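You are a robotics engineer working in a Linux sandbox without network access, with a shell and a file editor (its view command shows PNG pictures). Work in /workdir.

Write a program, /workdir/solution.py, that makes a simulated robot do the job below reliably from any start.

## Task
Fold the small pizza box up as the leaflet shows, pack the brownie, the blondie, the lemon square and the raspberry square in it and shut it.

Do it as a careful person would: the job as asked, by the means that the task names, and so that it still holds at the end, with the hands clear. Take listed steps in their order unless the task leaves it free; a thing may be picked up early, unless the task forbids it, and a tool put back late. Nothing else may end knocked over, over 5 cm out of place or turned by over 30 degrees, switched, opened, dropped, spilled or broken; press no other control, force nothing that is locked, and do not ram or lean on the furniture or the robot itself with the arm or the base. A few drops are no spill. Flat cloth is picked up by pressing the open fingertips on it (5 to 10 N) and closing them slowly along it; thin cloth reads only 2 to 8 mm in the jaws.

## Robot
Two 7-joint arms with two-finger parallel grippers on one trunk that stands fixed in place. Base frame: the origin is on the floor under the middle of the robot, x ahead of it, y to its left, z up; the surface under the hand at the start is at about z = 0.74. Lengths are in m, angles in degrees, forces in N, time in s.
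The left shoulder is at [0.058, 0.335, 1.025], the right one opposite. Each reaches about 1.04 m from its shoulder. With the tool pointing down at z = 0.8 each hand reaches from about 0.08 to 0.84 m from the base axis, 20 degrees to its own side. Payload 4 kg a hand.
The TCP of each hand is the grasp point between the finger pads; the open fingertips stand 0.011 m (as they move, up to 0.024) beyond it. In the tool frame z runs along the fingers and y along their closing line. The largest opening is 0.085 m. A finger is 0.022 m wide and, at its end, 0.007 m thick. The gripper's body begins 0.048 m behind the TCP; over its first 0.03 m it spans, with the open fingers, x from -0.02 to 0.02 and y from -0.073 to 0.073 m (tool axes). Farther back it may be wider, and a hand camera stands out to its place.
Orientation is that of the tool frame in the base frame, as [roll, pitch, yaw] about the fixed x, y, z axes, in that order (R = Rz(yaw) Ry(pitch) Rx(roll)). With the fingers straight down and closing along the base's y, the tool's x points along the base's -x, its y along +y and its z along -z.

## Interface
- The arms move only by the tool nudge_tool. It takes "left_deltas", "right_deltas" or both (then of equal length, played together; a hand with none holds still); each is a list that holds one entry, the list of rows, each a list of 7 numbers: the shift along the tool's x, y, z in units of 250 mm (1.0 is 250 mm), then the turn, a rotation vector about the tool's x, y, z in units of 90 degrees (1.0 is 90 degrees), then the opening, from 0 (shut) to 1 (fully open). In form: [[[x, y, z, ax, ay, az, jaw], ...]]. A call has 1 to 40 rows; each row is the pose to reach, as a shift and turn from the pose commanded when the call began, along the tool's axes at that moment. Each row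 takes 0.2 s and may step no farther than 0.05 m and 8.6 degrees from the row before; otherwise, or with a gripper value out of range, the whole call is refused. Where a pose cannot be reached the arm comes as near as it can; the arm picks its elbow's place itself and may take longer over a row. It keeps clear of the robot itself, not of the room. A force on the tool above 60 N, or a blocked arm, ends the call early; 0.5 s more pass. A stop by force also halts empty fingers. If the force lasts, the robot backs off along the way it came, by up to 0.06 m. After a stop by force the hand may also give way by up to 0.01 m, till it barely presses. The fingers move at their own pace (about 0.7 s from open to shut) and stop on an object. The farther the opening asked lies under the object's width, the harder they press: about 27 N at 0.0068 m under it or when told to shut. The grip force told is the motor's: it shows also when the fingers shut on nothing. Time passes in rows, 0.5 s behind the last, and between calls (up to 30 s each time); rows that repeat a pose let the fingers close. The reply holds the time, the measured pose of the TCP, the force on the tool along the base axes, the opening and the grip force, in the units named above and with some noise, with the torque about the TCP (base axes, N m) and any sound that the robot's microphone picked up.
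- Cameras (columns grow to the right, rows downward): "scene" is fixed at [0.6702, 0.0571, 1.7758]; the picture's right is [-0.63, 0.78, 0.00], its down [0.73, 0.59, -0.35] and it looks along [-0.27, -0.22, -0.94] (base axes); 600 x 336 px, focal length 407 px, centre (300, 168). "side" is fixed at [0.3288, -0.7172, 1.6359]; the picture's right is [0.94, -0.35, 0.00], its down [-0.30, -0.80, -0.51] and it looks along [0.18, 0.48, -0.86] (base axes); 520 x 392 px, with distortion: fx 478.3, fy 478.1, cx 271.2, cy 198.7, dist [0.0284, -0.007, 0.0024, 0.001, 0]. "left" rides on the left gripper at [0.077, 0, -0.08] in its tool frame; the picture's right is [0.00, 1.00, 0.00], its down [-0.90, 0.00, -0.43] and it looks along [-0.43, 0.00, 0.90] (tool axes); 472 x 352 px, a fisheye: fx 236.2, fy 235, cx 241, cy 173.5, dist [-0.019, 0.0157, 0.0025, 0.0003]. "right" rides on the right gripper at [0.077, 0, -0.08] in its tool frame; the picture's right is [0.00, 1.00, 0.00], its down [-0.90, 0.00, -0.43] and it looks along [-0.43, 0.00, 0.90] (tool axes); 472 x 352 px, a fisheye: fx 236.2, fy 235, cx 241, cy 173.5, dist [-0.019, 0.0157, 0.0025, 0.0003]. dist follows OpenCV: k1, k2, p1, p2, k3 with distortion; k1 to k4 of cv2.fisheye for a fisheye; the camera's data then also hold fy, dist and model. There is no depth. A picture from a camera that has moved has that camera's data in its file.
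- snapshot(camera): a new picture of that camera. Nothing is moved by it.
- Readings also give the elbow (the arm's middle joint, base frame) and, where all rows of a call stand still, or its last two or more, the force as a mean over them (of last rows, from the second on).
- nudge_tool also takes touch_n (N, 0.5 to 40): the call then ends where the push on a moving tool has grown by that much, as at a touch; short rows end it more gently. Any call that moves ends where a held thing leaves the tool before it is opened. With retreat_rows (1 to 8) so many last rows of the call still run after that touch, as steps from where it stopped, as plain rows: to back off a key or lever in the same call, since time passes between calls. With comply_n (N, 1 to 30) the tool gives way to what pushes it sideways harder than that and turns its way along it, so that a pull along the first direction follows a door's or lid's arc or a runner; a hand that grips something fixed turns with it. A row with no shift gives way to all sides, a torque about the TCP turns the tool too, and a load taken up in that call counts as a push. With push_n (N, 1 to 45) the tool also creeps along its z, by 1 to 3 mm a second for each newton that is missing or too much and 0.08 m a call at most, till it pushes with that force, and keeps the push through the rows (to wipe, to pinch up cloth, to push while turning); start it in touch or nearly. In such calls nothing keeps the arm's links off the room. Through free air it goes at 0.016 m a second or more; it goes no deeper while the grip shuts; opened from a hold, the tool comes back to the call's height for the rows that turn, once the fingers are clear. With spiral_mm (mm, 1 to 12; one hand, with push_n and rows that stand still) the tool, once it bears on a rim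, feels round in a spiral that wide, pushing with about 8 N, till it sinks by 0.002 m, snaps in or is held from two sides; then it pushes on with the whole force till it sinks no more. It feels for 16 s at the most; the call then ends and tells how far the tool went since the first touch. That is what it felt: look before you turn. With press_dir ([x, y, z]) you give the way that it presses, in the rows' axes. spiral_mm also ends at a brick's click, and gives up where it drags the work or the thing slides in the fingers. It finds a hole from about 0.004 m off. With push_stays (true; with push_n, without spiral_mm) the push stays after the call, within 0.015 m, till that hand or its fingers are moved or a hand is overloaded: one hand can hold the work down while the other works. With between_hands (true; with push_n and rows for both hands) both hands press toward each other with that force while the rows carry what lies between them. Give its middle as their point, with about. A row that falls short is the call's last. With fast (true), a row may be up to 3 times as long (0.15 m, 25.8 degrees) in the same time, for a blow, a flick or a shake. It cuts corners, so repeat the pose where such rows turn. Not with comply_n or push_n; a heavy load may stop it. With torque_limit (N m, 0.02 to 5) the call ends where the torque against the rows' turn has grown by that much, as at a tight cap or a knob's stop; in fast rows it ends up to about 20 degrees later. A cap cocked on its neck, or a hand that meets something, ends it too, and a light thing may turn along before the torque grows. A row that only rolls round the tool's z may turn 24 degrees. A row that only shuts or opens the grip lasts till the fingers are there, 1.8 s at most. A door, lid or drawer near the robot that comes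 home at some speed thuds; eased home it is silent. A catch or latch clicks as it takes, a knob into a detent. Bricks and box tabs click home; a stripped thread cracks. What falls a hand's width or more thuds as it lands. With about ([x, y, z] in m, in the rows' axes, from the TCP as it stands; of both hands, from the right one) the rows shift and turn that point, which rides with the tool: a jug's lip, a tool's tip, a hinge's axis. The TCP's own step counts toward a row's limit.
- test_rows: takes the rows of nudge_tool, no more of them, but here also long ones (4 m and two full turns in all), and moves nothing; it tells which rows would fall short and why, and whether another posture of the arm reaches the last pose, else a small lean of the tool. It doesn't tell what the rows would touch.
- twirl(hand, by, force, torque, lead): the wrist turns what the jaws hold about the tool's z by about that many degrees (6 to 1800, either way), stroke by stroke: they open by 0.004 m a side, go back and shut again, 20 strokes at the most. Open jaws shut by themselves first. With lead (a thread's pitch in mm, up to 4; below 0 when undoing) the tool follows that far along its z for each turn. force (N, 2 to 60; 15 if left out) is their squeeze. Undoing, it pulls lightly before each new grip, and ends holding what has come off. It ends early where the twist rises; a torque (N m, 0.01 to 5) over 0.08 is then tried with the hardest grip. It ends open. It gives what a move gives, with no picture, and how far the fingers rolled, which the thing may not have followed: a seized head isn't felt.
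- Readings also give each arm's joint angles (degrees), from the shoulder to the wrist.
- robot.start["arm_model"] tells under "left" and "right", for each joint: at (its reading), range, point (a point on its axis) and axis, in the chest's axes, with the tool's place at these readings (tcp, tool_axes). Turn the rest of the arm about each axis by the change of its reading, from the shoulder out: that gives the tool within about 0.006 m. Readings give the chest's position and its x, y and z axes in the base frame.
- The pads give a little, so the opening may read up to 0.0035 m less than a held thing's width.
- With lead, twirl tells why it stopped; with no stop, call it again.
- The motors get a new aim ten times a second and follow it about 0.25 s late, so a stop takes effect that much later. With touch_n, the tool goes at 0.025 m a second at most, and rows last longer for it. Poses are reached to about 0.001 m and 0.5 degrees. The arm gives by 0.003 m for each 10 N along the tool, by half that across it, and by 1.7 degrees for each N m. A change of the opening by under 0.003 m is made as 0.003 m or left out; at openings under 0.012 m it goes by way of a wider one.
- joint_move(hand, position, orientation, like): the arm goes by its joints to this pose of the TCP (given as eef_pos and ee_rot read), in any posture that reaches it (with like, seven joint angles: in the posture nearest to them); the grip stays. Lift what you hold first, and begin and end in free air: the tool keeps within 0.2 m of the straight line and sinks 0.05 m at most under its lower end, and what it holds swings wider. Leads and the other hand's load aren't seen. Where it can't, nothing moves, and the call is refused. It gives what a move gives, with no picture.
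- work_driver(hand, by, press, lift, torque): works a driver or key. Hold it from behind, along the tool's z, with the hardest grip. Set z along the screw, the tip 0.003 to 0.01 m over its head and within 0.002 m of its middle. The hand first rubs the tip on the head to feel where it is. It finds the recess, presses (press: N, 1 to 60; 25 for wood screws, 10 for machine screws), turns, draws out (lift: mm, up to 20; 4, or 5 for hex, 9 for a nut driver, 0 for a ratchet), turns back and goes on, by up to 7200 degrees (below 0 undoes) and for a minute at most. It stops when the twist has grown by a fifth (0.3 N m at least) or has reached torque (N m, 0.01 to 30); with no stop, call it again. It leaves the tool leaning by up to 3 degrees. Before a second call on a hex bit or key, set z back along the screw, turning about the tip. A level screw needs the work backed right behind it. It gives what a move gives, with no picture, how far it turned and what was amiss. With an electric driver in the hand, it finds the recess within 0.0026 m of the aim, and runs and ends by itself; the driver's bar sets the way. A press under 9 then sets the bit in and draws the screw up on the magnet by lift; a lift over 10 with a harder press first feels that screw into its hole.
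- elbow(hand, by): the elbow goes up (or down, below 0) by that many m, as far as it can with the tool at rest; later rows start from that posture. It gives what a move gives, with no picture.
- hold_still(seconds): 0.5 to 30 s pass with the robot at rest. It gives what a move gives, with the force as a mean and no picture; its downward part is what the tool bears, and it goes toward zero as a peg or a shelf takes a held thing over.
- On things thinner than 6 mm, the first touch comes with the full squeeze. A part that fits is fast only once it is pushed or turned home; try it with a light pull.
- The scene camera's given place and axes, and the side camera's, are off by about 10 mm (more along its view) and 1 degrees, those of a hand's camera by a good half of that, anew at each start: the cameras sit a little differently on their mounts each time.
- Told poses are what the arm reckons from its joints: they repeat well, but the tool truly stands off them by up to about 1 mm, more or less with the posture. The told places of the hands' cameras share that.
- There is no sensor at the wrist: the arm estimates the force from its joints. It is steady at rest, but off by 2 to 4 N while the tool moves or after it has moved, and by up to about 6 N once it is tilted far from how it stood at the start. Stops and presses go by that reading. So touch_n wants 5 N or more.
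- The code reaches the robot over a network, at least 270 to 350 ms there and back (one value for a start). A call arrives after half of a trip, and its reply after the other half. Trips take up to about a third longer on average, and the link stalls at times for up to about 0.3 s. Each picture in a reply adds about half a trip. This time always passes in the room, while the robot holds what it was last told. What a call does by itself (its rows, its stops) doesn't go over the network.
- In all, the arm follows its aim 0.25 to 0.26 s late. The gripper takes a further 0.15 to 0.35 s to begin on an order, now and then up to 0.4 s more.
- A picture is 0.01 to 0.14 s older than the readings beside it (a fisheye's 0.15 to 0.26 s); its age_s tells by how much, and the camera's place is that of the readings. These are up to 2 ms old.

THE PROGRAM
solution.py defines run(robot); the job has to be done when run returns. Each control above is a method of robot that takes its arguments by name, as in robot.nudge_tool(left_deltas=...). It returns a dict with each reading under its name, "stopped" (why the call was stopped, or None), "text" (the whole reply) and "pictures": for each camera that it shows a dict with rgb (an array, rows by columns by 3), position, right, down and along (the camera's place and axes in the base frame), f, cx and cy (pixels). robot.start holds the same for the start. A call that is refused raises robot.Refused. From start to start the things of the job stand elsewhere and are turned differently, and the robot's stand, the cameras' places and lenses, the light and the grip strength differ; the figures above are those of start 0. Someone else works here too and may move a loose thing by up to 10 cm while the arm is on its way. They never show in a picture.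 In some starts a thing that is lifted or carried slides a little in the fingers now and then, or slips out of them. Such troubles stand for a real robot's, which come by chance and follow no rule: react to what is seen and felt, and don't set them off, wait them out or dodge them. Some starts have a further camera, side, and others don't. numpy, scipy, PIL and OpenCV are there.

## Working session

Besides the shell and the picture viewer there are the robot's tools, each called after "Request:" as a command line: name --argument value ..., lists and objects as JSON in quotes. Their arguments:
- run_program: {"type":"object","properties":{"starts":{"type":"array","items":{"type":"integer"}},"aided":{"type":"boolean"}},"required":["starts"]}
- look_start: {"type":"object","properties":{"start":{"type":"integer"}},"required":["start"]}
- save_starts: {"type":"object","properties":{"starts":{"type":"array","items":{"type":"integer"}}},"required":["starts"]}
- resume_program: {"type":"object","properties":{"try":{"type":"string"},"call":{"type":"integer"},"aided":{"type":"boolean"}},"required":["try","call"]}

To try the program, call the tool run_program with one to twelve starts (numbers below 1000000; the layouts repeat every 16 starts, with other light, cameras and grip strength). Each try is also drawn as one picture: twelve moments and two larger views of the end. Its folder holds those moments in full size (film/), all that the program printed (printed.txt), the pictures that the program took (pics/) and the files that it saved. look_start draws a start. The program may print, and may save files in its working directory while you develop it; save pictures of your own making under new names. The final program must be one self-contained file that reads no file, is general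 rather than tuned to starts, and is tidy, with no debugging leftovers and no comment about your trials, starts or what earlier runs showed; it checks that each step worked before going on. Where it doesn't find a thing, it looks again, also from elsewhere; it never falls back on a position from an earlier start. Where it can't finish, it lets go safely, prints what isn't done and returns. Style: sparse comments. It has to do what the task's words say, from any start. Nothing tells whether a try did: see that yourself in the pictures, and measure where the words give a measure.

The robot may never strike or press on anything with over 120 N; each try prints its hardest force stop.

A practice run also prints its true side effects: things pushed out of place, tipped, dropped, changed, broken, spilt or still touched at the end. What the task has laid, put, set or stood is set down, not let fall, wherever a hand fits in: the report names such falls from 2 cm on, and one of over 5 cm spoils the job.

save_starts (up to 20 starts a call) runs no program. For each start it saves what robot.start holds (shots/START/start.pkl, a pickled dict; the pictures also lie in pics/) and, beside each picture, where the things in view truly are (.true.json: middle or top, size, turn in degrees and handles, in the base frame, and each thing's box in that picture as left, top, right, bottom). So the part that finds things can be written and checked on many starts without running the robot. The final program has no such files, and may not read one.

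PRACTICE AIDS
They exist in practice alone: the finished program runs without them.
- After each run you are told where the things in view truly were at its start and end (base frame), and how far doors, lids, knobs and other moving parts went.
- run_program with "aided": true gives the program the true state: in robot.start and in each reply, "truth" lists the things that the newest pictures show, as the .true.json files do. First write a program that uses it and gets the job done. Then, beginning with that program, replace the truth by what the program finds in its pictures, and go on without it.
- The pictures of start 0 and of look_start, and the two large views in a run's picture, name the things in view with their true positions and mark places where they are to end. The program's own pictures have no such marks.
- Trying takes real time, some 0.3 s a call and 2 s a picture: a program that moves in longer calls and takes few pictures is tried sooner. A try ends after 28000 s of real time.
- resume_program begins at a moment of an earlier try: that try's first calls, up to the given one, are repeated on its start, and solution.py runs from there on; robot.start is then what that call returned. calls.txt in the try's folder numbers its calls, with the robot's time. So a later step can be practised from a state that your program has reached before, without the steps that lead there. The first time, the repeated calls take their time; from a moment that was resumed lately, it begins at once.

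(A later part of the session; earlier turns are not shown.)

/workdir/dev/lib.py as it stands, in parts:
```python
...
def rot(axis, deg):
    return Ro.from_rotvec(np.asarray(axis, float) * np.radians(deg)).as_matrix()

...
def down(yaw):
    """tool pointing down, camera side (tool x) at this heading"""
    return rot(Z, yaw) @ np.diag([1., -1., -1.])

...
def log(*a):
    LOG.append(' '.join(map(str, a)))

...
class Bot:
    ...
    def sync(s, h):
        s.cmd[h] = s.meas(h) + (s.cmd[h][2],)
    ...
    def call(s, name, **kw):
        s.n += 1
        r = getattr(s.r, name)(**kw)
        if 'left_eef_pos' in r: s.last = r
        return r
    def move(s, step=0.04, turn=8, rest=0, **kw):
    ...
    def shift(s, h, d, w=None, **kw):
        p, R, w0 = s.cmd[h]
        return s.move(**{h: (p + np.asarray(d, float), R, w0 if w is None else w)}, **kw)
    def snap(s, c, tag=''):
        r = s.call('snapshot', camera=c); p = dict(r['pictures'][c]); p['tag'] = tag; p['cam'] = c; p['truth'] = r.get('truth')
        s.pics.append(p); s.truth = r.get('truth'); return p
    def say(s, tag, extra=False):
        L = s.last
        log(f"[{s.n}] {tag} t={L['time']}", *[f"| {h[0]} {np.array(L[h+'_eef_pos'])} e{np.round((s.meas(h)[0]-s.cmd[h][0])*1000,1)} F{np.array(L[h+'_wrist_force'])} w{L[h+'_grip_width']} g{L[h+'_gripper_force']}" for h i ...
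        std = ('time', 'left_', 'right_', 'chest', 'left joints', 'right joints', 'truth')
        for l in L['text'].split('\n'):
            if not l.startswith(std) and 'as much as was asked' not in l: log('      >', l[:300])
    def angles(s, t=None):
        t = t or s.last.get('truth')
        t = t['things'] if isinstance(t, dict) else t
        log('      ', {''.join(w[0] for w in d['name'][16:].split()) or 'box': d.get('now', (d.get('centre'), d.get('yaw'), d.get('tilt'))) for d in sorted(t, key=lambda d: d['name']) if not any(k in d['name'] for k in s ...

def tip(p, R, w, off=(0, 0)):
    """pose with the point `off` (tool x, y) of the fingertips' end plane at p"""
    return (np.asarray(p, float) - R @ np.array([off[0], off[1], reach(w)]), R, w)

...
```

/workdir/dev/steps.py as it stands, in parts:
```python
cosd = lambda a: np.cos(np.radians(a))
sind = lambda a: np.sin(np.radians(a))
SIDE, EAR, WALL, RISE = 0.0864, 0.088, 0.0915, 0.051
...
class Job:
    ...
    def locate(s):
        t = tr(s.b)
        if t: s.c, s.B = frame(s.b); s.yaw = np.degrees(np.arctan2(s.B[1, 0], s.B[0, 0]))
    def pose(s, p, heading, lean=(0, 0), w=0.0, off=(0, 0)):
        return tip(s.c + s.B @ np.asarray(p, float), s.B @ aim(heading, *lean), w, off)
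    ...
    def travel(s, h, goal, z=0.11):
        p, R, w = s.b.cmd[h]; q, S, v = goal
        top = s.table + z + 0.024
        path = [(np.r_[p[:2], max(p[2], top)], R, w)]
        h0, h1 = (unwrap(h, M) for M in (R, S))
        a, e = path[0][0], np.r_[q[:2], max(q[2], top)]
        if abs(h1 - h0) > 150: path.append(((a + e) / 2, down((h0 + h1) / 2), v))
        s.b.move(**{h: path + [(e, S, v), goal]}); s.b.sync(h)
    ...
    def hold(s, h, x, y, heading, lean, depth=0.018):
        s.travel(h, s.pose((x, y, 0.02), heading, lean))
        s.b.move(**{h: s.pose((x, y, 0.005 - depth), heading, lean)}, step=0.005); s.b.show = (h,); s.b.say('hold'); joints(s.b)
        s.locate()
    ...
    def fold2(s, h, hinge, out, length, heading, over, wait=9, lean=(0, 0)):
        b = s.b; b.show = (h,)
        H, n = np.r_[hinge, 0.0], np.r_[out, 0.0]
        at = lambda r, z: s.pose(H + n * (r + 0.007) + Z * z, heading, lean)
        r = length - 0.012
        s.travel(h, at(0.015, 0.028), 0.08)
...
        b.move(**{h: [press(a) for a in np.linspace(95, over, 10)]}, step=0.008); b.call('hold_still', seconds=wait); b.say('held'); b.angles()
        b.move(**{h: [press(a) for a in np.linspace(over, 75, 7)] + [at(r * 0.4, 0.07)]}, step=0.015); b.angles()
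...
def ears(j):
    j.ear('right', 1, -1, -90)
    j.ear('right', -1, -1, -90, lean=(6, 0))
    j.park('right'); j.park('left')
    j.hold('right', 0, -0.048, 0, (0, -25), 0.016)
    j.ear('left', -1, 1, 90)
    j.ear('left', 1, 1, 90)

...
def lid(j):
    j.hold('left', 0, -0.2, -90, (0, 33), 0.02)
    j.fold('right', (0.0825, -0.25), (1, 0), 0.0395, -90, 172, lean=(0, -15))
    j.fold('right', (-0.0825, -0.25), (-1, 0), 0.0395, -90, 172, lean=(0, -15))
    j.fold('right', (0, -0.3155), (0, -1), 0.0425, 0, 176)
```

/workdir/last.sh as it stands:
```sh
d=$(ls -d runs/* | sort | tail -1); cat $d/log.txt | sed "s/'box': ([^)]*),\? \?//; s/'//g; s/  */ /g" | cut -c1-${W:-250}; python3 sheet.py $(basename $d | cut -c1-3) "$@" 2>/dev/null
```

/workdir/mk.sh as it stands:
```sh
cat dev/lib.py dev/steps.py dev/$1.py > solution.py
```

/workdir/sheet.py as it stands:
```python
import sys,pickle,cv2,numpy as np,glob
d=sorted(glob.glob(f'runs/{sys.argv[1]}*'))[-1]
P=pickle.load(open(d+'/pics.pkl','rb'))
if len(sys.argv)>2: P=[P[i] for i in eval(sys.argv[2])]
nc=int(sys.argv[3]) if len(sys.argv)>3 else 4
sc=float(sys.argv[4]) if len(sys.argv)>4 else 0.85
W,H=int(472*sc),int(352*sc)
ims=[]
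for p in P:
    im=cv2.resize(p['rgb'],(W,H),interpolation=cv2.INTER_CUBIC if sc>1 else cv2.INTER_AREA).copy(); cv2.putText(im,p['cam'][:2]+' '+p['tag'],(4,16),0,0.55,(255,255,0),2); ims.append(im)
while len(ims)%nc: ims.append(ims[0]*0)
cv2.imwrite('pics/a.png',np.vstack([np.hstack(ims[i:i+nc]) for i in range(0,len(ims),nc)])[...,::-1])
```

Request:
resume_program --try "026_start0" --call 155 --aided true

```text
start 0: the program ran to its end; ended at 573 s after 30 calls; force stops 0; side effects: bake box is still touched; picture: runs/027_start0/film.png
truly, at the start (base frame, m): small pizza box middle [0.404, -0.208, 0.741], turned -162.0 degrees; brownie middle [0.428, 0.1, 0.762], turned 12.0 degrees; small pizza box inside top [0.404, -0.209, 0.743], turned -162.0 degrees; blondie middle [0.513, 0.114, 0.762], turned 5.0 degrees; lemon square middle [0.412, 0.199, 0.762], turned 7.0 degrees; raspberry square middle [0.497, 0.213, 0.762], turned 14.0 degrees; small pizza box left side middle [0.51, -0.172, 0.741], turned to 0.0 degrees (shut 90.0, open 0.0); small pizza box left back ear middle [0.547, -0.283, 0.741], turned to 0.0 degrees (shut 90.0, open 0.0); small pizza box back wall middle [0.441, -0.319, 0.741], turned to -0.0 degrees (shut 90.0, open 0.0); small pizza box left front ear middle [0.473, -0.061, 0.741], turned to -0.0 degrees (shut 90.0, open 0.0); small pizza box front wall middle [0.367, -0.096, 0.741], turned to -0.0 degrees (shut 90.0, open 0.0); pizza box leaflet middle [0.76, -0.247, 0.873], turned -80.0 degrees; small pizza box left lid wing middle [0.574, -0.396, 0.741], turned to 0.0 degrees (shut 90.0, open 0.0); small pizza box wall top middle [0.358, -0.069, 0.741], turned to -0.0 degrees (shut 90.0, open 0.0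); small pizza box right side middle [0.297, -0.243, 0.741], turned to 0.0 degrees (shut 90.0, open 0.0); small pizza box lid middle [0.476, -0.425, 0.741], turned to 0.0 degrees (shut 90.0, open 0.0)
truly, at the end (base frame, m): small pizza box middle [0.448, -0.202, 0.741], turned 179.0 degrees; brownie middle [0.428, 0.1, 0.762], turned 12.0 degrees; small pizza box inside top [0.448, -0.204, 0.743], turned 179.0 degrees; blondie middle [0.513, 0.114, 0.762], turned 5.0 degrees; lemon square middle [0.412, 0.199, 0.762], turned 7.0 degrees; raspberry square middle [0.497, 0.213, 0.762], turned 14.0 degrees; small pizza box inner wall middle [0.449, -0.117, 0.768], turned to 90.9 degrees (shut 90.0, open 0.0); small pizza box front wall middle [0.449, -0.11, 0.767], turned to 89.4 degrees (shut 90.0, open 0.0); small pizza box wall top middle [0.449, -0.113, 0.793], turned to 88.3 degrees (shut 90.0, open 0.0); small pizza box left side middle [0.534, -0.203, 0.767], turned to 90.7 degrees (shut 90.0, open 0.0); small pizza box right side middle [0.361, -0.201, 0.767], turned to 90.8 degrees (shut 90.0, open 0.0); small pizza box left back ear middle [0.504, -0.29, 0.767], turned to 92.3 degrees (shut 90.0, open 0.0); small pizza box right back ear middle [0.389, -0.292, 0.767], turned to 84.4 degrees (shut 90.0, open 0.0); small pizza box back wall middle [0.446, -0.319, 0.742], turned to 1.0 degrees (shut 90.0, open 0.0); small pizza box lid flap middle [0.444, -0.511, 0.793], turned to 89.9 degrees (shut 90.0, open 0.0); small pizza box right lid wing middle [0.363, -0.429, 0.778], turned to 90.0 degrees (shut 90.0, open 0.0)
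truly, parts that move: small pizza box left side turns from 90 (shut) to 0 (open) degrees: 0 at the start, 0 to 90.7 on the way, 90.7 at the end; small pizza box left back ear turns from 90 (shut) to 0 (open) degrees: 0 at the start, 0 to 92.4 on the way, 92.3 at the end; small pizza box back wall turns from 90 (shut) to 0 (open) degrees: -0 at the start, -0.2 to 1 on the way, 1 at the end; small pizza box left front ear turns from 90 (shut) to 0 (open) degrees: -0 at the start, -0 to 89.6 on the way, 89.6 at the end; small pizza box front wall turns from 90 (shut) to 0 (open) degrees: -0 at the start, -0 to 89.5 on the way, 89.4 at the end; small pizza box left lid wing turns from 90 (shut) to 0 (open) degrees: 0 at the start, 0 to 168 on the way, 100.7 at the end; small pizza box wall top turns from 90 (shut) to 0 (open) degrees: -0 at the start, -0 to 88.4 on the way, 88.3 at the end; small pizza box right side turns from 90 (shut) to 0 (open) degrees: 0 at the start, 0 to 91.5 on the way, 90.8 at the end
```

```bash
cd /workdir; sh last.sh "[0,1,2]" 3 1; grep -o "'box': ([^)]*)" runs/027_start0/log.txt | uniq
```

```text
[3] hold t=490.0 | l [ 0.4417 -0.4077 0.7677] e[ 2.1 -3. 29.1] F[-6.5 10.9 30.8] w0.0 g16.9 
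 q [ 44 74 -36 49 19 30 30] [-40 34 -16 106 13 42 18]
[5] lift t=501.6 | r [ 0.3235 -0.4401 0.7805] e[-7.5 0.3 0.7] F[-14.2 -3.8 1.5] w0.0 g21.2 
 {llw: 89.7, lf: 103.1, rlw: 25.1}
 {llw: 89.7, lf: 103.1, rlw: 10.5}
[7] up t=507.0 | r [ 0.35 -0.4402 0.7914] e[-2.6 -0.2 0.9] F[-3.9 -1.5 3.6] w0.0 g21.5 
 {bw: -0.1, llw: 89.7, l: 0.1, lf: 103.1, rlw: 81.5}
[9] held t=519.6 | r [ 0.3799 -0.4397 0.7754] e[ 0.5 -0.2 4.6] F[-1.7 0.3 8.8] w0.0 g21.2 
 {bw: -0.1, llw: 89.7, l: 0.1, lf: 103.1, rlw: 151.5}
 {bw: -0.1, llw: 89.7, l: 0.1, lf: 103.1, rlw: 90.1}
[13] held t=538.0 | r [ 0.5144 -0.4375 0.7734] e[0.7 1. 2.6] F[2.1 0.7 5.9] w0.0 g21.1 
 {bw: -0.1, llw: 168.0, l: 0.1, lf: 103.1, rlw: 90.1}
 {bw: -0.1, llw: 100.8, l: 0.1, lf: 103.0, rlw: 90.1}
CALL 14
[17] hold t=550.2 | l [ 0.451 -0.1897 0.7679] e[ 0. 0.1 23.3] F[-8. 13. 38.4] w0.0 g16.7 
 q [ 18 62 -40 92 22 12 38] [-41 35 -15 101 12 46 20]
[19] pinched t=553.9 | r [ 0.4412 -0.5117 0.776 ] e[-0.4 -1.1 0.3] F[ 0.6 -2.9 -1.4] w0.0029 g21.7 
 {llw: 100.8, lf: 98.2, rlw: 90.0}
[20] lift 10 t=555.5 | r [ 0.4416 -0.5022 0.8134] e[-0.2 -1.1 0.3] F[ 1.2 -3.1 -1.4] w0.0029 g21.7 
 {llw: 100.8, l: 6.0, lf: 97.1, rlw: 90.0}
[21] lift 20 t=556.9 | r [ 0.4418 -0.4856 0.8479] e[-0.2 -0.4 -0.3] F[ 1.3 -2.2 -3.3] w0.0032 g21.2 
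 {llw: 100.8, l: 11.9, lf: 96.0, rlw: 90.0}
[22] lift 30 t=558.3 | r [ 0.4424 -0.465 0.8804] e[-0. -0.5 -0.4] F[ 1. -1.7 -3. ] w0.0029 g21.9 
 {llw: 100.8, l: 19.1, lf: 91.2, rlw: 90.0}
[23] lift 40 t=559.8 | r [ 0.443 -0.441 0.9104] e[ 0.2 -0.3 -0.8] F[-1.2 -0.1 -3.3] w0.0029 g21.8 
 {llw: 100.8, l: 28.8, lf: 78.9}
 {llw: 100.8, l: 28.8, lf: 78.8}
 {l: 8.9, lf: 89.9, rlw: 90.0}
 {bw: 1.0, llw: 100.7, lf: 89.9}
CALL 30
'box': ([0.448, -0.204, 0.742], -180.0, 0)
'box': ([0.451, -0.203, 0.742], -180.0, 0)
'box': ([0.451, -0.204, 0.742], -180.0, 0)
'box': ([0.447, -0.201, 0.741], 179.0, 0)
'box': ([0.447, -0.202, 0.741], 179.0, 0)
'box': ([0.448, -0.202, 0.741], 179.0, 0)
```

```bash
cd /workdir
python3 - <<'E'
s=open('/workdir/dev/steps.py').read()
old="""        s.travel(h, at(0.015, 0.028), 0.08)
        press = lambda a: at(r * cosd(a) + 0.0015 * sind(a), 0.0015 + r * sind(a) - 0.0015 * cosd(a))
"""
new="""        s.travel(h, at(0.015, 0.028), 0.08)
        def press(a):
            q = r + 0.014 * np.clip((a - 125) / 40, 0, 1)
            return at(q * cosd(a) + 0.0015 * sind(a), 0.0015 + min(q, length) * sind(a) - 0.0015 * cosd(a))
"""
assert old in s
open('/workdir/dev/steps.py','w').write(s.replace(old,new))
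E
cat > dev/e18.py <<'E'
def main(b):
    j = Job(b); b.mute = ('front', 'side', 'ear', 'inner', 'top')
    b.cmd['right'] = b.cmd['right'][:2] + (0.0,); b.cmd['left'] = b.cmd['left'][:2] + (0.0,)
    j.fold2('right', (-0.0825, -0.228), (-1, 0), 0.0395, -90, 168, lean=(0, -18)); j.locate()
    b.shift('left', Z * 0.045); b.sync('left'); j.locate()
    j.travel('right', j.pose((0, -0.36, 0.08), -90))
    j.hold('left', 0, 0.035, -90, (0, 30), 0.018); j.locate(); b.show = ('right',)
    log('CALL', b.n)
    def see():
        t = {}
        for c in ('side', 'left'):
            for d in b.call('snapshot', camera=c)['truth']: t[d['name']] = d
        b.angles(list(t.values()))
    H = -0.1425; L = 0.1745
    at = lambda y, z, lean=0: j.pose((0, y, z), -90, (0, lean), off=(-0.011, 0))
    arc = lambda a, r, dz=0, lean=0: at(H - r * cosd(a), r * sind(a) + dz, lean)
    j.travel('right', arc(0, L + 0.006, 0.015), 0.06)
    b.move(right=[arc(0, L + 0.006, -0.003), arc(0, L - 0.009, -0.003)] + [arc(a, L - 0.008, -0.004) for a in (5, 10, 20, 30, 38)], step=0.008, rest=15); b.say('lift'); b.angles()
    b.move(right=[arc(20, L - 0.003, -0.004), arc(16, L + 0.015), arc(0, L + 0.02, 0.02, -28)], step=0.02); see()
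    log('CALL', b.n)
    b.move(right=[arc(0, L + 0.01, 0.012, -28)] + [arc(a, L - 0.02, 0.012 * (a < 10), -28) for a in (0, 15, 30, 45, 60, 75)], step=0.02); b.say('75'); see()
    for y, z in [(-0.135, 0.15), (-0.128, 0.11), (-0.13, 0.07), (-0.132, 0.04), (-0.132, 0.02), (-0.12, 0.028), (-0.108, 0.036), (-0.093, 0.04)]:
        b.move(right=at(y, z, -28), step=0.015); b.say(f'{y} {z}'); see()
    b.call('hold_still', seconds=8); b.say('held'); see()
    b.move(right=[at(-0.12, 0.03, -28), at(-0.16, 0.03, -28), at(-0.2, 0.06, -28)], step=0.015); see(); b.snap('side'); b.snap('left'); b.snap('right')
    log('CALL', b.n)
E
sh mk.sh e18
```

```text
(no output)
```

Request:
resume_program --try "027_start0" --call 169 --aided true

```text
start 0: the program ran to its end; ended at 619 s after 49 calls; force stops 0; side effects: bake box is still touched; picture: runs/028_start0/film.png
truly, at the start (base frame, m): small pizza box middle [0.404, -0.208, 0.741], turned -162.0 degrees; brownie middle [0.428, 0.1, 0.762], turned 12.0 degrees; small pizza box inside top [0.404, -0.209, 0.743], turned -162.0 degrees; blondie middle [0.513, 0.114, 0.762], turned 5.0 degrees; lemon square middle [0.412, 0.199, 0.762], turned 7.0 degrees; raspberry square middle [0.497, 0.213, 0.762], turned 14.0 degrees; small pizza box left side middle [0.51, -0.172, 0.741], turned to 0.0 degrees (shut 90.0, open 0.0); small pizza box left back ear middle [0.547, -0.283, 0.741], turned to 0.0 degrees (shut 90.0, open 0.0); small pizza box back wall middle [0.441, -0.319, 0.741], turned to -0.0 degrees (shut 90.0, open 0.0); small pizza box left front ear middle [0.473, -0.061, 0.741], turned to -0.0 degrees (shut 90.0, open 0.0); small pizza box front wall middle [0.367, -0.096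, 0.741], turned to -0.0 degrees (shut 90.0, open 0.0); pizza box leaflet middle [0.76, -0.247, 0.873], turned -80.0 degrees; small pizza box left lid wing middle [0.574, -0.396, 0.741], turned to 0.0 degrees (shut 90.0, open 0.0); small pizza box wall top middle [0.358, -0.069, 0.741], turned to -0.0 degrees (shut 90.0, open 0.0); small pizza box right side middle [0.297, -0.243, 0.741], turned to 0.0 degrees (shut 90.0, open 0.0); small pizza box lid middle [0.476, -0.425, 0.741], turned to 0.0 degrees (shut 90.0, open 0.0)
truly, at the end (base frame, m): small pizza box middle [0.447, -0.202, 0.741], turned 179.0 degrees; brownie middle [0.428, 0.1, 0.762], turned 12.0 degrees; small pizza box inside top [0.447, -0.203, 0.743], turned 179.0 degrees; blondie middle [0.513, 0.114, 0.762], turned 5.0 degrees; lemon square middle [0.412, 0.199, 0.762], turned 7.0 degrees; raspberry square middle [0.497, 0.213, 0.762], turned 14.0 degrees; small pizza box inner wall middle [0.448, -0.117, 0.768], turned to 90.9 degrees (shut 90.0, open 0.0); small pizza box front wall middle [0.448, -0.11, 0.767], turned to 89.5 degrees (shut 90.0, open 0.0); small pizza box wall top middle [0.448, -0.113, 0.793], turned to 88.3 degrees (shut 90.0, open 0.0); small pizza box lid middle [0.446, -0.352, 0.836], turned to 75.1 degrees (shut 90.0, open 0.0); small pizza box left side middle [0.534, -0.203, 0.767], turned to 90.7 degrees (shut 90.0, open 0.0); small pizza box right side middle [0.361, -0.201, 0.767], turned to 90.8 degrees (shut 90.0, open 0.0); small pizza box right lid wing middle [0.368, -0.332, 0.841], turned to 101.6 degrees (shut 90.0, open 0.0); small pizza box left lid wing middle [0.524, -0.333, 0.841], turned to 100.7 degrees (shut 90.0, open 0.0); small pizza box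 back wall middle [0.446, -0.319, 0.746], turned to 9.6 degrees (shut 90.0, open 0.0); small pizza box lid flap middle [0.446, -0.339, 0.919], turned to 103.0 degrees (shut 90.0, open 0.0)
truly, parts that move: small pizza box left side turns from 90 (shut) to 0 (open) degrees: 0 at the start, 0 to 90.7 on the way, 90.7 at the end; small pizza box left back ear turns from 90 (shut) to 0 (open) degrees: 0 at the start, 0 to 118.1 on the way, 118.1 at the end; small pizza box back wall turns from 90 (shut) to 0 (open) degrees: -0 at the start, -0.1 to 27 on the way, 9.6 at the end; small pizza box left front ear turns from 90 (shut) to 0 (open) degrees: -0 at the start, -0 to -0 on the way, -0 at the end; small pizza box front wall turns from 90 (shut) to 0 (open) degrees: -0 at the start, -0 to 89.5 on the way, 89.5 at the end; small pizza box left lid wing turns from 90 (shut) to 0 (open) degrees: 0 at the start, 0 to 168 on the way, 100.7 at the end; small pizza box wall top turns from 90 (shut) to 0 (open) degrees: -0 at the start, -0 to 88.3 on the way, 88.3 at the end; small pizza box right side turns from 90 (shut) to 0 (open) degrees: 0 at the start, 0 to 91.4 on the way, 90.8 at the end
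```

```bash
cd /workdir; sh last.sh "[0,1,2]" 3 1; grep -o "'box': ([^)]*)" runs/028_start0/log.txt | uniq
```

```text
[3] held t=556.5 | r [ 0.4022 -0.44 0.7751] e[ 0.4 -0.5 0.9] F[-2.3 -1. 5. ] w0.0 g20.8 
 {bw: -0.1, llw: 100.8, l: 0.1, lf: 103.0, rlw: 169.5}
 {bw: -0.1, llw: 100.8, l: 0.1, lf: 103.0, rlw: 101.7}
[8] hold t=568.5 | l [ 0.448 -0.1534 0.7684] e[ 1.2 -0.5 20.4] F[-4.9 12.7 36.1] w0.0 g17.0 
 q [ 18 58 -37 93 21 18 37] [-27 32 7 104 -5 44 -55]
CALL 8
[10] lift t=577.9 | r [ 0.4412 -0.4945 0.8667] e[ 0.2 -8.8 4. ] F[ -0.9 -13.9 6.7] w0.0 g16.7 
 {llw: 100.8, l: 36.3, lf: 107.1, rlw: 101.7}
 {l: 13.2, lf: 103.3, rlw: 101.7}
CALL 13
[14] 75 t=585.8 | r [ 0.4423 -0.4048 0.9059] e[-0.1 -0.3 0.4] F[-0.6 -4.3 0. ] w0.0 g16.9 
 {llw: 100.7, l: 59.9, lf: 103.3, rlw: 101.6}
[17] -0.135 0.15 t=588.3 | r [ 0.4428 -0.357 0.906 ] e[-0.5 0.1 -0.2] F[-1.9 -2.4 1.4] w0.0 g17.2 
 {llw: 100.7, l: 82.1, lf: 103.3, rlw: 101.6}
[20] -0.128 0.11 t=590.6 | r [ 0.4426 -0.35 0.8653] e[-0.8 0.1 -0.9] F[ 0. -1.7 0.4] w0.0 g16.5 
 {bw: 7.7, llw: 100.7, l: 91.2, lf: 103.3, rlw: 101.6}
[23] -0.13 0.07 t=593.0 | r [ 0.4422 -0.3533 0.8259] e[-1.2 -1.2 -0.3] F[-2.4 -2.9 3.7] w0.0 g16.9 
 {bw: 4.7, llw: 100.6, l: 97.5, lf: 103.3, rlw: 101.6}
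[26] -0.132 0.04 t=595.3 | r [ 0.4437 -0.3568 0.798 ] e[ 0.4 -2.7 1.8] F[-1.8 -5.3 5.2] w0.0 g17.3 
 {llw: 100.9, l: 104.0, rlw: 102.0}
[29] -0.132 0.02 t=597.4 | r [ 0.4442 -0.3597 0.7803] e[ 0.9 -5.6 4.1] F[-1.5 -8.9 9.5] w0.0 g17.3 
 {l: 106.7, rlw: 103.2}
[32] -0.12 0.028 t=599.4 | r [ 0.4436 -0.347 0.7846] e[ 0.1 -4.9 0.4] F[-0.1 -7.8 2.9] w0.0 g16.9 
 {bw: 9.5, l: 126.7, lf: 103.2, rlw: 114.0}
[35] -0.108 0.036 t=601.3 | r [ 0.4446 -0.3355 0.7938] e[ 0.9 -5.4 1.6] F[ 1.2 -9.9 4.7] w0.0 g16.6 
 {bw: 20.7, l: 126.9, lf: 103.2, rlw: 113.9}
[38] -0.093 0.04 t=603.4 | r [ 0.4455 -0.324 0.8 ] e[ 1.5 -8.9 3.8] F[ -2.6 -14.1 8.8] w0.0 g16.7 
 {bw: 26.7, llw: 110.8, l: 126.9, lf: 103.0, rlw: 112.1}
[41] held t=613.1 | r [ 0.4458 -0.3236 0.8002] e[ 1.8 -8.5 4. ] F[ -2.1 -13.4 9.2] w0.0 g16.7 
 {bw: 27.0, llw: 110.8, l: 126.9, lf: 103.0, rlw: 111.8}
 {bw: 9.6, llw: 100.7, l: 75.1, lf: 103.0, rlw: 101.6}
CALL 49
'box': ([0.451, -0.204, 0.742], -180.0, 0)
'box': ([0.447, -0.201, 0.741], 179.0, 0)
'box': ([0.447, -0.202, 0.741], 179.0, 0)
```

View /workdir/runs/028_start0/film.png

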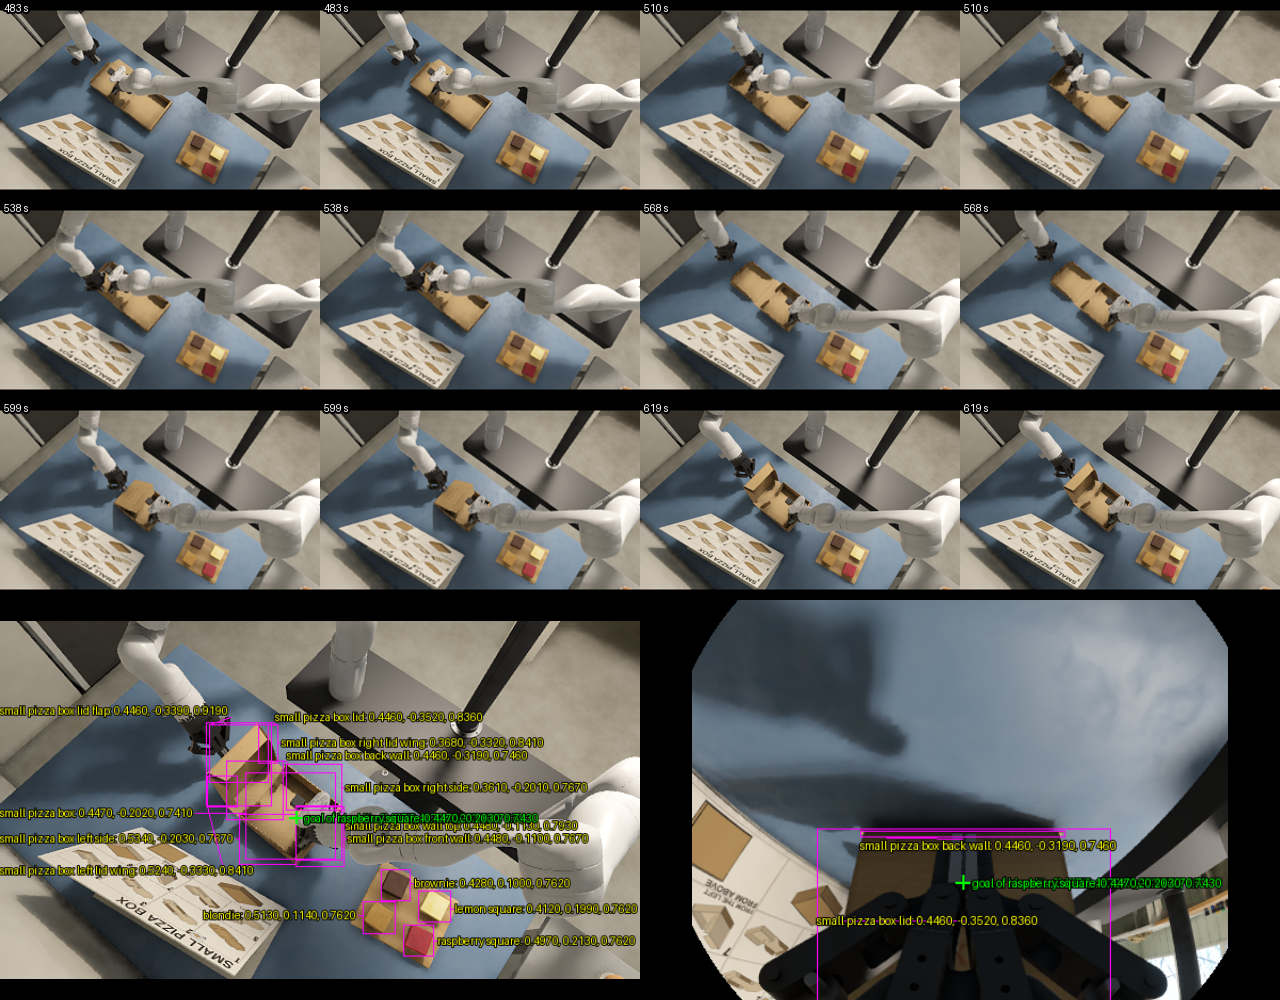

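```bash
cd /workdir
cat >> dev/steps.py <<'E'

def see(b, cams=('side', 'left')):
    t = {}
    for c in cams:
        for d in b.call('snapshot', camera=c)['truth']: t[d['name']] = d
    b.angles(list(t.values()))

def back(j):
    b = j.b
    j.hold('right', 0, -0.168, -90, (0, -15), 0.014); b.show = ('left',)
    lean = 35
    def at(a, pre):
        n, t, u = np.array([cosd(a), sind(a)]), np.array([-sind(a), cosd(a)]), np.array([-cosd(lean), sind(lean)])
        along = 0.031 - 0.011 * (u @ t) if u @ n < 0 else 0.009 + 0.011 * (u @ t)
        y, z = np.array([-WALL, 0.0015]) + n * (0.1845 - pre + 0.011 * abs(u @ n)) + t * along
        return j.pose((0, y, z), -90, (0, lean))
    j.travel('left', at(0, -0.015), 0.09)
    b.move(left=at(0, 0.009), step=0.005); b.say('touch'); b.angles()
    for a in (15, 30, 50, 70, 90):
        b.move(left=[at(x, 0.009 - 0.004 * x / 90) for x in np.linspace(a - 15, a, 4)[1:]], step=0.015); b.say(f'tray {a}'); b.angles()
    b.call('hold_still', seconds=9); see(b); b.snap('side')
    b.move(left=[at(x, 0.004) for x in np.linspace(85, 55, 7)] + [at(52, -0.02)], step=0.015); see(b)
    b.move(left=j.pose((0, 0.16, 0.15), -90, (0, lean)))
    b.move(right=[j.pose((0, -WALL - 0.0765 * cosd(a), 0.0765 * sind(a) + 0.005), -90, (0, a * 0.4 - 15)) for a in range(0, 71, 10)], step=0.008); see(b)
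    b.shift('right', Z * 0.15); see(b); b.snap('side'); b.snap('left')
E
cat > dev/e19.py <<'E'
def main(b):
    j = Job(b); b.mute = ('front', 'side', 'inner', 'top')
    b.cmd['right'] = b.cmd['right'][:2] + (0.0,); b.cmd['left'] = b.cmd['left'][:2] + (0.0,)
    b.shift('left', Z * 0.045); b.sync('left'); j.locate()
    j.travel('left', j.pose((0, 0.14, 0.1), -90, (0, 35)))
    back(j); log('CALL', b.n)
E
sh mk.sh e19
```

```text
(no output)
```

Request:
resume_program --try "028_start0" --call 173 --aided true

```text
start 0: the program ran to its end; ended at 609 s after 27 calls; force stops 0; side effects: none; picture: runs/029_start0/film.png
truly, at the start (base frame, m): small pizza box middle [0.404, -0.208, 0.741], turned -162.0 degrees; brownie middle [0.428, 0.1, 0.762], turned 12.0 degrees; small pizza box inside top [0.404, -0.209, 0.743], turned -162.0 degrees; blondie middle [0.513, 0.114, 0.762], turned 5.0 degrees; lemon square middle [0.412, 0.199, 0.762], turned 7.0 degrees; raspberry square middle [0.497, 0.213, 0.762], turned 14.0 degrees; small pizza box left side middle [0.51, -0.172, 0.741], turned to 0.0 degrees (shut 90.0, open 0.0); small pizza box left back ear middle [0.547, -0.283, 0.741], turned to 0.0 degrees (shut 90.0, open 0.0); small pizza box back wall middle [0.441, -0.319, 0.741], turned to -0.0 degrees (shut 90.0, open 0.0); small pizza box left front ear middle [0.473, -0.061, 0.741], turned to -0.0 degrees (shut 90.0, open 0.0); small pizza box front wall middle [0.367, -0.096, 0.741], turned to -0.0 degrees (shut 90.0, open 0.0); pizza box leaflet middle [0.76, -0.247, 0.873], turned -80.0 degrees; small pizza box left lid wing middle [0.574, -0.396, 0.741], turned to 0.0 degrees (shut 90.0, open 0.0); small pizza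 box wall top middle [0.358, -0.069, 0.741], turned to -0.0 degrees (shut 90.0, open 0.0); small pizza box right side middle [0.297, -0.243, 0.741], turned to 0.0 degrees (shut 90.0, open 0.0); small pizza box lid middle [0.476, -0.425, 0.741], turned to 0.0 degrees (shut 90.0, open 0.0)
truly, at the end (base frame, m): small pizza box middle [0.446, -0.217, 0.794], turned 179.0 degrees; brownie middle [0.428, 0.1, 0.762], turned 12.0 degrees; small pizza box inside top [0.446, -0.22, 0.794], turned 179.0 degrees; blondie middle [0.513, 0.114, 0.762], turned 5.0 degrees; lemon square middle [0.412, 0.199, 0.762], turned 7.0 degrees; raspberry square middle [0.497, 0.213, 0.762], turned 14.0 degrees; small pizza box front wall middle [0.447, -0.157, 0.867], turned to 89.5 degrees (shut 90.0, open 0.0); small pizza box inner wall middle [0.447, -0.163, 0.864], turned to 90.9 degrees (shut 90.0, open 0.0); small pizza box wall top middle [0.447, -0.174, 0.886], turned to 88.3 degrees (shut 90.0, open 0.0); small pizza box right side middle [0.36, -0.231, 0.815], turned to 90.2 degrees (shut 90.0, open 0.0); small pizza box left side middle [0.532, -0.233, 0.815], turned to 90.7 degrees (shut 90.0, open 0.0); small pizza box left back ear middle [0.503, -0.304, 0.764], turned to 91.4 degrees (shut 90.0, open 0.0); small pizza box right back ear middle [0.387, -0.305, 0.763], turned to 86.1 degrees (shut 90.0, open 0.0); cooling board middle [0.463, 0.156, 0.745], turned 9.0 degrees; small pizza box back wall middle [0.445, -0.318, 0.742], turned to 35.3 degrees (shut 90.0, open 0.0); small pizza box right lid wing middle [0.366, -0.433, 0.761], turned to 101.7 degrees (shut 90.0, open 0.0)
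truly, parts that move: small pizza box left side turns from 90 (shut) to 0 (open) degrees: 0 at the start, 0 to 90.7 on the way, 90.7 at the end; small pizza box left back ear turns from 90 (shut) to 0 (open) degrees: 0 at the start, 0 to 92.3 on the way, 91.4 at the end; small pizza box back wall turns from 90 (shut) to 0 (open) degrees: -0 at the start, -0.1 to 89.8 on the way, 35.3 at the end; small pizza box left front ear turns from 90 (shut) to 0 (open) degrees: -0 at the start, -0 to -0 on the way, -0 at the end; small pizza box front wall turns from 90 (shut) to 0 (open) degrees: -0 at the start, -0 to 90.5 on the way, 89.5 at the end; small pizza box left lid wing turns from 90 (shut) to 0 (open) degrees: 0 at the start, 0 to 100.8 on the way, 100.8 at the end; small pizza box wall top turns from 90 (shut) to 0 (open) degrees: -0 at the start, -0 to 88.3 on the way, 88.3 at the end; small pizza box right side turns from 90 (shut) to 0 (open) degrees: 0 at the start, 0 to 91.4 on the way, 90.2 at the end
```

```bash
cd /workdir; sh last.sh "[0,1,2]" 3 1; grep -o "'box': ([^)]*)" runs/029_start0/log.txt | uniq
```

```text
[4] hold t=568.3 | r [ 0.4434 -0.3746 0.7681] e[ 0.4 -0.4 13.7] F[-6.4 0.4 32.3] w0.0 g17.5 
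 q [ -6 50 -53 105 19 22 46] [-22 40 -5 115 -22 32 -54]
[6] touch t=571.8 | l [ 0.4481 -0.0859 0.7861] e[0.2 7.2 0.1] F[-2. 15. 4.8] w0.0 g16.7 
 {lbe: 92.3, llw: 100.8, lf: 103.0, rbe: 84.1, rlw: 101.7}
[7] tray 15 t=573.9 | l [ 0.4482 -0.0996 0.8309] e[0.6 6.9 0.3] F[ 0. 14.3 5.1] w0.0 g16.6 
 {bw: 14.4, lbe: 92.3, llw: 100.8, l: 0.1, lf: 103.0, rbe: 84.4, rlw: 101.7}
[8] tray 30 t=575.9 | l [ 0.4478 -0.1263 0.8737] e[0.6 4.7 3.4] F[-1.3 12.2 9.1] w0.0 g17.0 
 {bw: 29.9, lbe: 92.1, llw: 100.8, lf: 103.0, rbe: 85.4, rlw: 101.7}
[9] tray 50 t=578.0 | l [ 0.4472 -0.1766 0.9162] e[0.8 1.5 5.1] F[-0.6 7.9 7.6] w0.0 g16.6 
 {bw: 50.3, lbe: 91.7, llw: 100.8, lf: 103.0, rbe: 87.4, rlw: 101.7}
[10] tray 70 t=580.2 | l [ 0.4462 -0.2334 0.9437] e[0.8 0.6 5.1] F[0.9 4.9 8.3] w0.0 g16.7 
 {bw: 69.9, lbe: 91.5, llw: 100.8, lf: 103.0, rbe: 88.5, rlw: 101.7}
[11] tray 90 t=582.5 | l [ 0.4455 -0.2965 0.9517] e[ 1.2 -0.9 4.6] F[2.1 2. 5.9] w0.0 g16.7 
 {bw: 89.8, lbe: 91.4, llw: 100.8, rbe: 89.6, rlw: 101.7}
 {bw: 89.8, lbe: 91.4, llw: 100.8, rbe: 89.6, rlw: 101.7}
 {bw: 35.3, lbe: 91.4, llw: 100.8, lf: 103.0, rbe: 86.1, rlw: 101.7}
 {bw: 35.3, lbe: 91.4, l: -0.7, rbe: 86.1, rlw: 101.7}
 {bw: 35.3, lbe: 91.4, rbe: 86.1, rlw: 101.7}
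CALL 27
'box': ([0.446, -0.201, 0.741], 179.0, 0)
'box': ([0.446, -0.204, 0.764], 179.0, 14)
'box': ([0.446, -0.213, 0.787], 179.0, 30)
'box': ([0.446, -0.234, 0.812], 179.0, 50)
'box': ([0.446, -0.261, 0.828], 179.0, 70)
'box': ([0.445, -0.292, 0.833], 179.0, 90)
'box': ([0.446, -0.218, 0.795], 179.0, 35)
'box': ([0.446, -0.217, 0.794], 179.0, 35)
```

```bash
cd /workdir
cat hull.py | head -40; python3 - <<'E'
import json,glob
for s in (0,1,2,3,5,9):
    for f in glob.glob(f'/workdir/shots/{s}/pics/*scene*.true.json'):
        d=json.load(open(f)); d=d['things'] if isinstance(d,dict) else d
        print([(x['name'][:5],x.get('size')) for x in d if x['name'][:4] in('brow','blon','lemo','rasp','cool')])
E
cat >> dev/steps.py <<'E'

CAKES = ('brownie', 'blondie', 'lemon square', 'raspberry square')
def pack(j):
    b = j.b; b.show = ('left',)
    for name, (x, y) in zip(CAKES, [(0.036, -0.034), (-0.036, -0.034), (0.036, 0.026), (-0.036, 0.026)]):
        t = {d['name']: d for d in b.call('snapshot', camera='scene')['truth'] + b.call('snapshot', camera='side')['truth']}
        c = np.array(t[name]['centre']); yaw = (t[name]['yaw'] + 45) % 90 - 45 - 90
        g = lambda z, w: tip(np.r_[c[:2], c[2] + z], down(yaw), w)
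        j.travel('left', g(-0.004, 0.066), 0.09)
        for w in (0.054, 0.051):
            b.move(left=g(-0.004, w), rest=3); b.say(f'grip {w}')
        j.locate()
        p, R, _ = j.pose((x, y, 0.003 + 0.008), -90, w=w)
        j.travel('left', (p + Z * 0.01, R, w), 0.09); b.say('carried')
        b.move(left=(p, R, w), step=0.004, rest=1); b.say('set')
        b.move(left=(p, R, w + 0.007), rest=3); b.shift('left', Z * 0.08)
        log([(d['name'], d['centre'], d['yaw']) for d in b.last['truth'] if d['name'] == name])
    b.snap('left', 'packed')
E
cat > dev/e20.py <<'E'
def main(b):
    j = Job(b); b.mute = ('front', 'side', 'inner', 'top')
    b.cmd['right'] = b.cmd['right'][:2] + (0.0,); b.cmd['left'] = b.cmd['left'][:2] + (0.0,)
    j.c = np.array([0.4465, -0.2015, 0.74]); j.B = rot(Z, -1)
    lean = 35
    def at(a, pre):
        n, t, u = np.array([cosd(a), sind(a)]), np.array([-sind(a), cosd(a)]), np.array([-cosd(lean), sind(lean)])
        along = 0.031 - 0.011 * (u @ t) if u @ n < 0 else 0.009 + 0.011 * (u @ t)
        y, z = np.array([-WALL, 0.0015]) + n * (0.1845 - pre + 0.011 * abs(u @ n)) + t * along
        return j.pose((0, y, z), -90, (0, lean))
    b.cmd['left'] = at(90, 0.005); held = b.cmd['right'] = j.pose((0, -0.168, 0.005 - 0.014), -90, (0, -15))
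    L = [at(a, 0.005) for a in range(80, -1, -10)] + [at(0, 0), at(0, -0.01)]
    Rr = [held] * 7 + [j.pose((0, -WALL - 0.0765 * cosd(a), 0.0765 * sind(a) + 0.005), -90, (0, a * 0.4 - 15)) for a in range(0, 71, 14)]
    b.move(left=L, right=Rr); see(b)
    b.shift('right', Z * 0.15); b.sync('right'); b.sync('left'); j.travel('right', j.pose((0, -0.36, 0.2), -90, (0, -20)), 0.22); see(b); b.snap('side'); b.snap('left')
    log('CALL', b.n)
    pack(j); log('CALL', b.n); see(b)
E
sh mk.sh e20
```

```text
import numpy as np
def hand_boxes(w):
    r=0.011+np.sqrt(0.0575**2-(w/2-0.0057)**2)-0.044
    bx=[]
    for s in (-1,1):
        y=lambda a,b:sorted((s*a,s*b))
        bx+=[((-.011,.011),y(w/2,w/2+.007),(r-.0375,r)),((-.0075,.0075),y(w/2+.007,w/2+.0135),(r-.0375,r-.006)),
             ((-.0135,.0135),y(w/2+.001,w/2+.02),(r-.056,r-.0375)),((-.02,.02),y(0.0,max(w/2+.03,0.05)),(-.085,r-.056))]
    bx+=[((-.0375,.0375),(-.045,.045),(-.145,-.065)),((-.047,.047),(-.047,.047),(-.36,-.145)),((.04,.088),(-.046,.046),(-.2,-.14)),((.064,.106),(-.016,.016),(-.118,-.074)),((-.062,-.03),(-.022,.022),(-.135,-.085))]
    return bx
[('brown', [0.052, 0.052, 0.024]), ('blond', [0.052, 0.052, 0.024]), ('lemon', [0.052, 0.052, 0.024]), ('raspb', [0.052, 0.052, 0.024])]
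[('brown', [0.052, 0.052, 0.024]), ('blond', [0.052, 0.052, 0.024]), ('lemon', [0.052, 0.052, 0.024]), ('raspb', [0.052, 0.052, 0.024]), ('cooli', [0.17, 0.2, 0.01])]
[('brown', [0.052, 0.052, 0.024]), ('blond', [0.052, 0.052, 0.024]), ('lemon', [0.052, 0.052, 0.024]), ('raspb', [0.052, 0.052, 0.024]), ('cooli', [0.17, 0.2, 0.01])]
[('brown', [0.052, 0.052, 0.024]), ('blond', [0.052, 0.052, 0.024]), ('lemon', [0.052, 0.052, 0.024]), ('raspb', [0.052, 0.052, 0.024]), ('cooli', [0.17, 0.2, 0.01])]
[('brown', [0.052, 0.052, 0.024]), ('blond', [0.052, 0.052, 0.024]), ('lemon', [0.052, 0.052, 0.024]), ('raspb', [0.052, 0.052, 0.024]), ('cooli', [0.17, 0.2, 0.01])]
[('brown', [0.052, 0.052, 0.024]), ('blond', [0.052, 0.052, 0.024]), ('lemon', [0.052, 0.052, 0.024]), ('raspb', [0.052, 0.052, 0.024]), ('cooli', [0.17, 0.2, 0.01])]
```

Request:
resume_program --try "029_start0" --call 188 --aided true

```text
start 0: the program ran to its end; ended at 669 s after 48 calls; force stops 0; side effects: none; picture: runs/030_start0/film.png
truly, at the start (base frame, m): small pizza box middle [0.404, -0.208, 0.741], turned -162.0 degrees; brownie middle [0.428, 0.1, 0.762], turned 12.0 degrees; small pizza box inside top [0.404, -0.209, 0.743], turned -162.0 degrees; blondie middle [0.513, 0.114, 0.762], turned 5.0 degrees; lemon square middle [0.412, 0.199, 0.762], turned 7.0 degrees; raspberry square middle [0.497, 0.213, 0.762], turned 14.0 degrees; small pizza box left side middle [0.51, -0.172, 0.741], turned to 0.0 degrees (shut 90.0, open 0.0); small pizza box left back ear middle [0.547, -0.283, 0.741], turned to 0.0 degrees (shut 90.0, open 0.0); small pizza box back wall middle [0.441, -0.319, 0.741], turned to -0.0 degrees (shut 90.0, open 0.0); small pizza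 box left front ear middle [0.473, -0.061, 0.741], turned to -0.0 degrees (shut 90.0, open 0.0); small pizza box front wall middle [0.367, -0.096, 0.741], turned to -0.0 degrees (shut 90.0, open 0.0); pizza box leaflet middle [0.76, -0.247, 0.873], turned -80.0 degrees; small pizza box left lid wing middle [0.574, -0.396, 0.741], turned to 0.0 degrees (shut 90.0, open 0.0); small pizza box wall top middle [0.358, -0.069, 0.741], turned to -0.0 degrees (shut 90.0, open 0.0); small pizza box right side middle [0.297, -0.243, 0.741], turned to 0.0 degrees (shut 90.0, open 0.0); small pizza box lid middle [0.476, -0.425, 0.741], turned to 0.0 degrees (shut 90.0, open 0.0)
truly, at the end (base frame, m): small pizza box middle [0.446, -0.207, 0.741], turned 179.0 degrees; brownie middle [0.481, -0.241, 0.755], turned -1.0 degrees; small pizza box inside top [0.446, -0.209, 0.743], turned 179.0 degrees; blondie middle [0.41, -0.24, 0.755], turned -1.0 degrees; lemon square middle [0.482, -0.181, 0.755], turned -1.0 degrees; raspberry square middle [0.411, -0.181, 0.755], turned -1.0 degrees; small pizza box wall top middle [0.447, -0.119, 0.793], turned to 88.2 degrees (shut 90.0, open 0.0); small pizza box right side middle [0.36, -0.206, 0.767], turned to 90.2 degrees (shut 90.0, open 0.0); small pizza box inner wall middle [0.447, -0.122, 0.768], turned to 91.0 degrees (shut 90.0, open 0.0); small pizza box front wall middle [0.447, -0.115, 0.767], turned to 89.4 degrees (shut 90.0, open 0.0); small pizza box right back ear middle [0.387, -0.297, 0.767], turned to 84.1 degrees (shut 90.0, open 0.0); small pizza box left side middle [0.532, -0.208, 0.767], turned to 90.7 degrees (shut 90.0, open 0.0); small pizza box lid flap middle [0.442, -0.505, 0.817], turned to 103.0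 degrees (shut 90.0, open 0.0); small pizza box left back ear middle [0.502, -0.295, 0.767], turned to 91.4 degrees (shut 90.0, open 0.0); small pizza box back wall middle [0.444, -0.323, 0.749], turned to 16.1 degrees (shut 90.0, open 0.0); small pizza box right lid wing middle [0.365, -0.429, 0.797], turned to 101.7 degrees (shut 90.0, open 0.0)
truly, parts that move: small pizza box left side turns from 90 (shut) to 0 (open) degrees: 0 at the start, 0 to 90.7 on the way, 90.7 at the end; small pizza box left back ear turns from 90 (shut) to 0 (open) degrees: 0 at the start, 0 to 92.3 on the way, 91.4 at the end; small pizza box back wall turns from 90 (shut) to 0 (open) degrees: -0 at the start, -0.1 to 89.8 on the way, 16.1 at the end; small pizza box left front ear turns from 90 (shut) to 0 (open) degrees: -0 at the start, -0 to -0 on the way, -0 at the end; small pizza box front wall turns from 90 (shut) to 0 (open) degrees: -0 at the start, -0 to 90.5 on the way, 89.4 at the end; small pizza box left lid wing turns from 90 (shut) to 0 (open) degrees: 0 at the start, 0 to 100.8 on the way, 100.8 at the end; small pizza box wall top turns from 90 (shut) to 0 (open) degrees: -0 at the start, -0 to 88.3 on the way, 88.2 at the end; small pizza box right side turns from 90 (shut) to 0 (open) degrees: 0 at the start, 0 to 91.4 on the way, 90.2 at the end
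```

```bash
cd /workdir; sh last.sh "[0,1,2]" 3 1; grep -o "'box': ([^)]*)" runs/030_start0/log.txt | uniq
```

```text
 {bw: 16.1, lbe: 91.4, llw: 100.8, l: -1.7, rbe: 84.1, rlw: 101.7}
 {lbe: 91.4, llw: 100.8, l: -1.7, lf: 103.0, rlw: 101.7}
CALL 9
[13] grip 0.054 t=609.4 | l [0.4283 0.1002 0.7783] e[ 0.3 0.2 -0.1] F[0.3 0. 0.4] w0.0545 g0.1 
[14] grip 0.051 t=611.0 | l [0.428 0.1003 0.7791] e[0. 0.3 0.1] F[ 0.6 -0.3 -1. ] w0.0516 g0.5 
[15] carried t=614.6 | l [ 0.4824 -0.2419 0.7826] e[0. 0. 0.] F[ 0.3 2.1 -1.8] w0.0516 g0.0 
[16] set t=616.2 | l [ 0.481 -0.2412 0.7718] e[-0.4 0.4 -0.2] F[-0.9 -1. 1.8] w0.0516 g0.7 
[(brownie, [0.481, -0.241, 0.755], -1.0)]
[22] grip 0.054 t=625.1 | l [0.5128 0.114 0.7781] e[-0.2 0. -0.3] F[0.6 2.1 1.7] w0.0536 g0.0 
[23] grip 0.051 t=626.7 | l [0.5128 0.114 0.7781] e[-0.2 0. -0.9] F[0.9 2. 2. ] w0.0513 g0.2 
[24] carried t=630.4 | l [ 0.41 -0.2416 0.7815] e[0. 0. 0.] F[-0.2 1.8 1.3] w0.0513 g0.8 
[25] set t=632.0 | l [ 0.4097 -0.2396 0.7725] e[0.3 0.8 0.5] F[1.2 0.6 2.7] w0.0513 g1.4 
[(blondie, [0.41, -0.24, 0.755], -1.0)]
[31] grip 0.054 t=641.5 | l [0.4115 0.1986 0.7784] e[-0.5 -0.4 -0. ] F[ 0.7 1.9 -0.2] w0.0539 g0.0 
[32] grip 0.051 t=643.1 | l [0.4115 0.1987 0.7795] e[-0.5 -0.3 0.5] F[0.6 2.1 1.4] w0.0516 g1.4 
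[33] carried t=646.8 | l [ 0.4838 -0.182 0.7824] e[0. 0. 0.] F[ 0.5 0.3 -0.3] w0.0516 g0.6 
[34] set t=648.4 | l [ 0.4822 -0.1812 0.7718] e[-0.2 0.4 -0.2] F[0.6 1.7 0.6] w0.0516 g1.4 
[(lemon square, [0.482, -0.181, 0.755], -1.0)]
[40] grip 0.054 t=657.6 | l [0.4967 0.2126 0.779 ] e[-0.3 -0.4 0.6] F[-0.1 1.4 0.2] w0.0545 g0.1 
[41] grip 0.051 t=659.2 | l [0.4966 0.2126 0.7789] e[-0.4 -0.4 -0.1] F[-0.2 1.5 -0.2] w0.0519 g0.5 
[42] carried t=663.1 | l [ 0.4095 -0.1799 0.7824] e[0. 0. 0.] F[0.4 0.9 0. ] w0.0519 g0.5 
[43] set t=664.7 | l [ 0.4115 -0.1805 0.7721] e[ 1. -0.1 0.1] F[-0.7 1. 0.9] w0.0519 g0.7 
[(raspberry square, [0.411, -0.181, 0.755], -1.0)]
CALL 46
 {bw: 16.1, lbe: 91.4, lf: 103.0, rbe: 84.1, rlw: 101.7}
'box': ([0.446, -0.207, 0.741], 179.0, 0)
```

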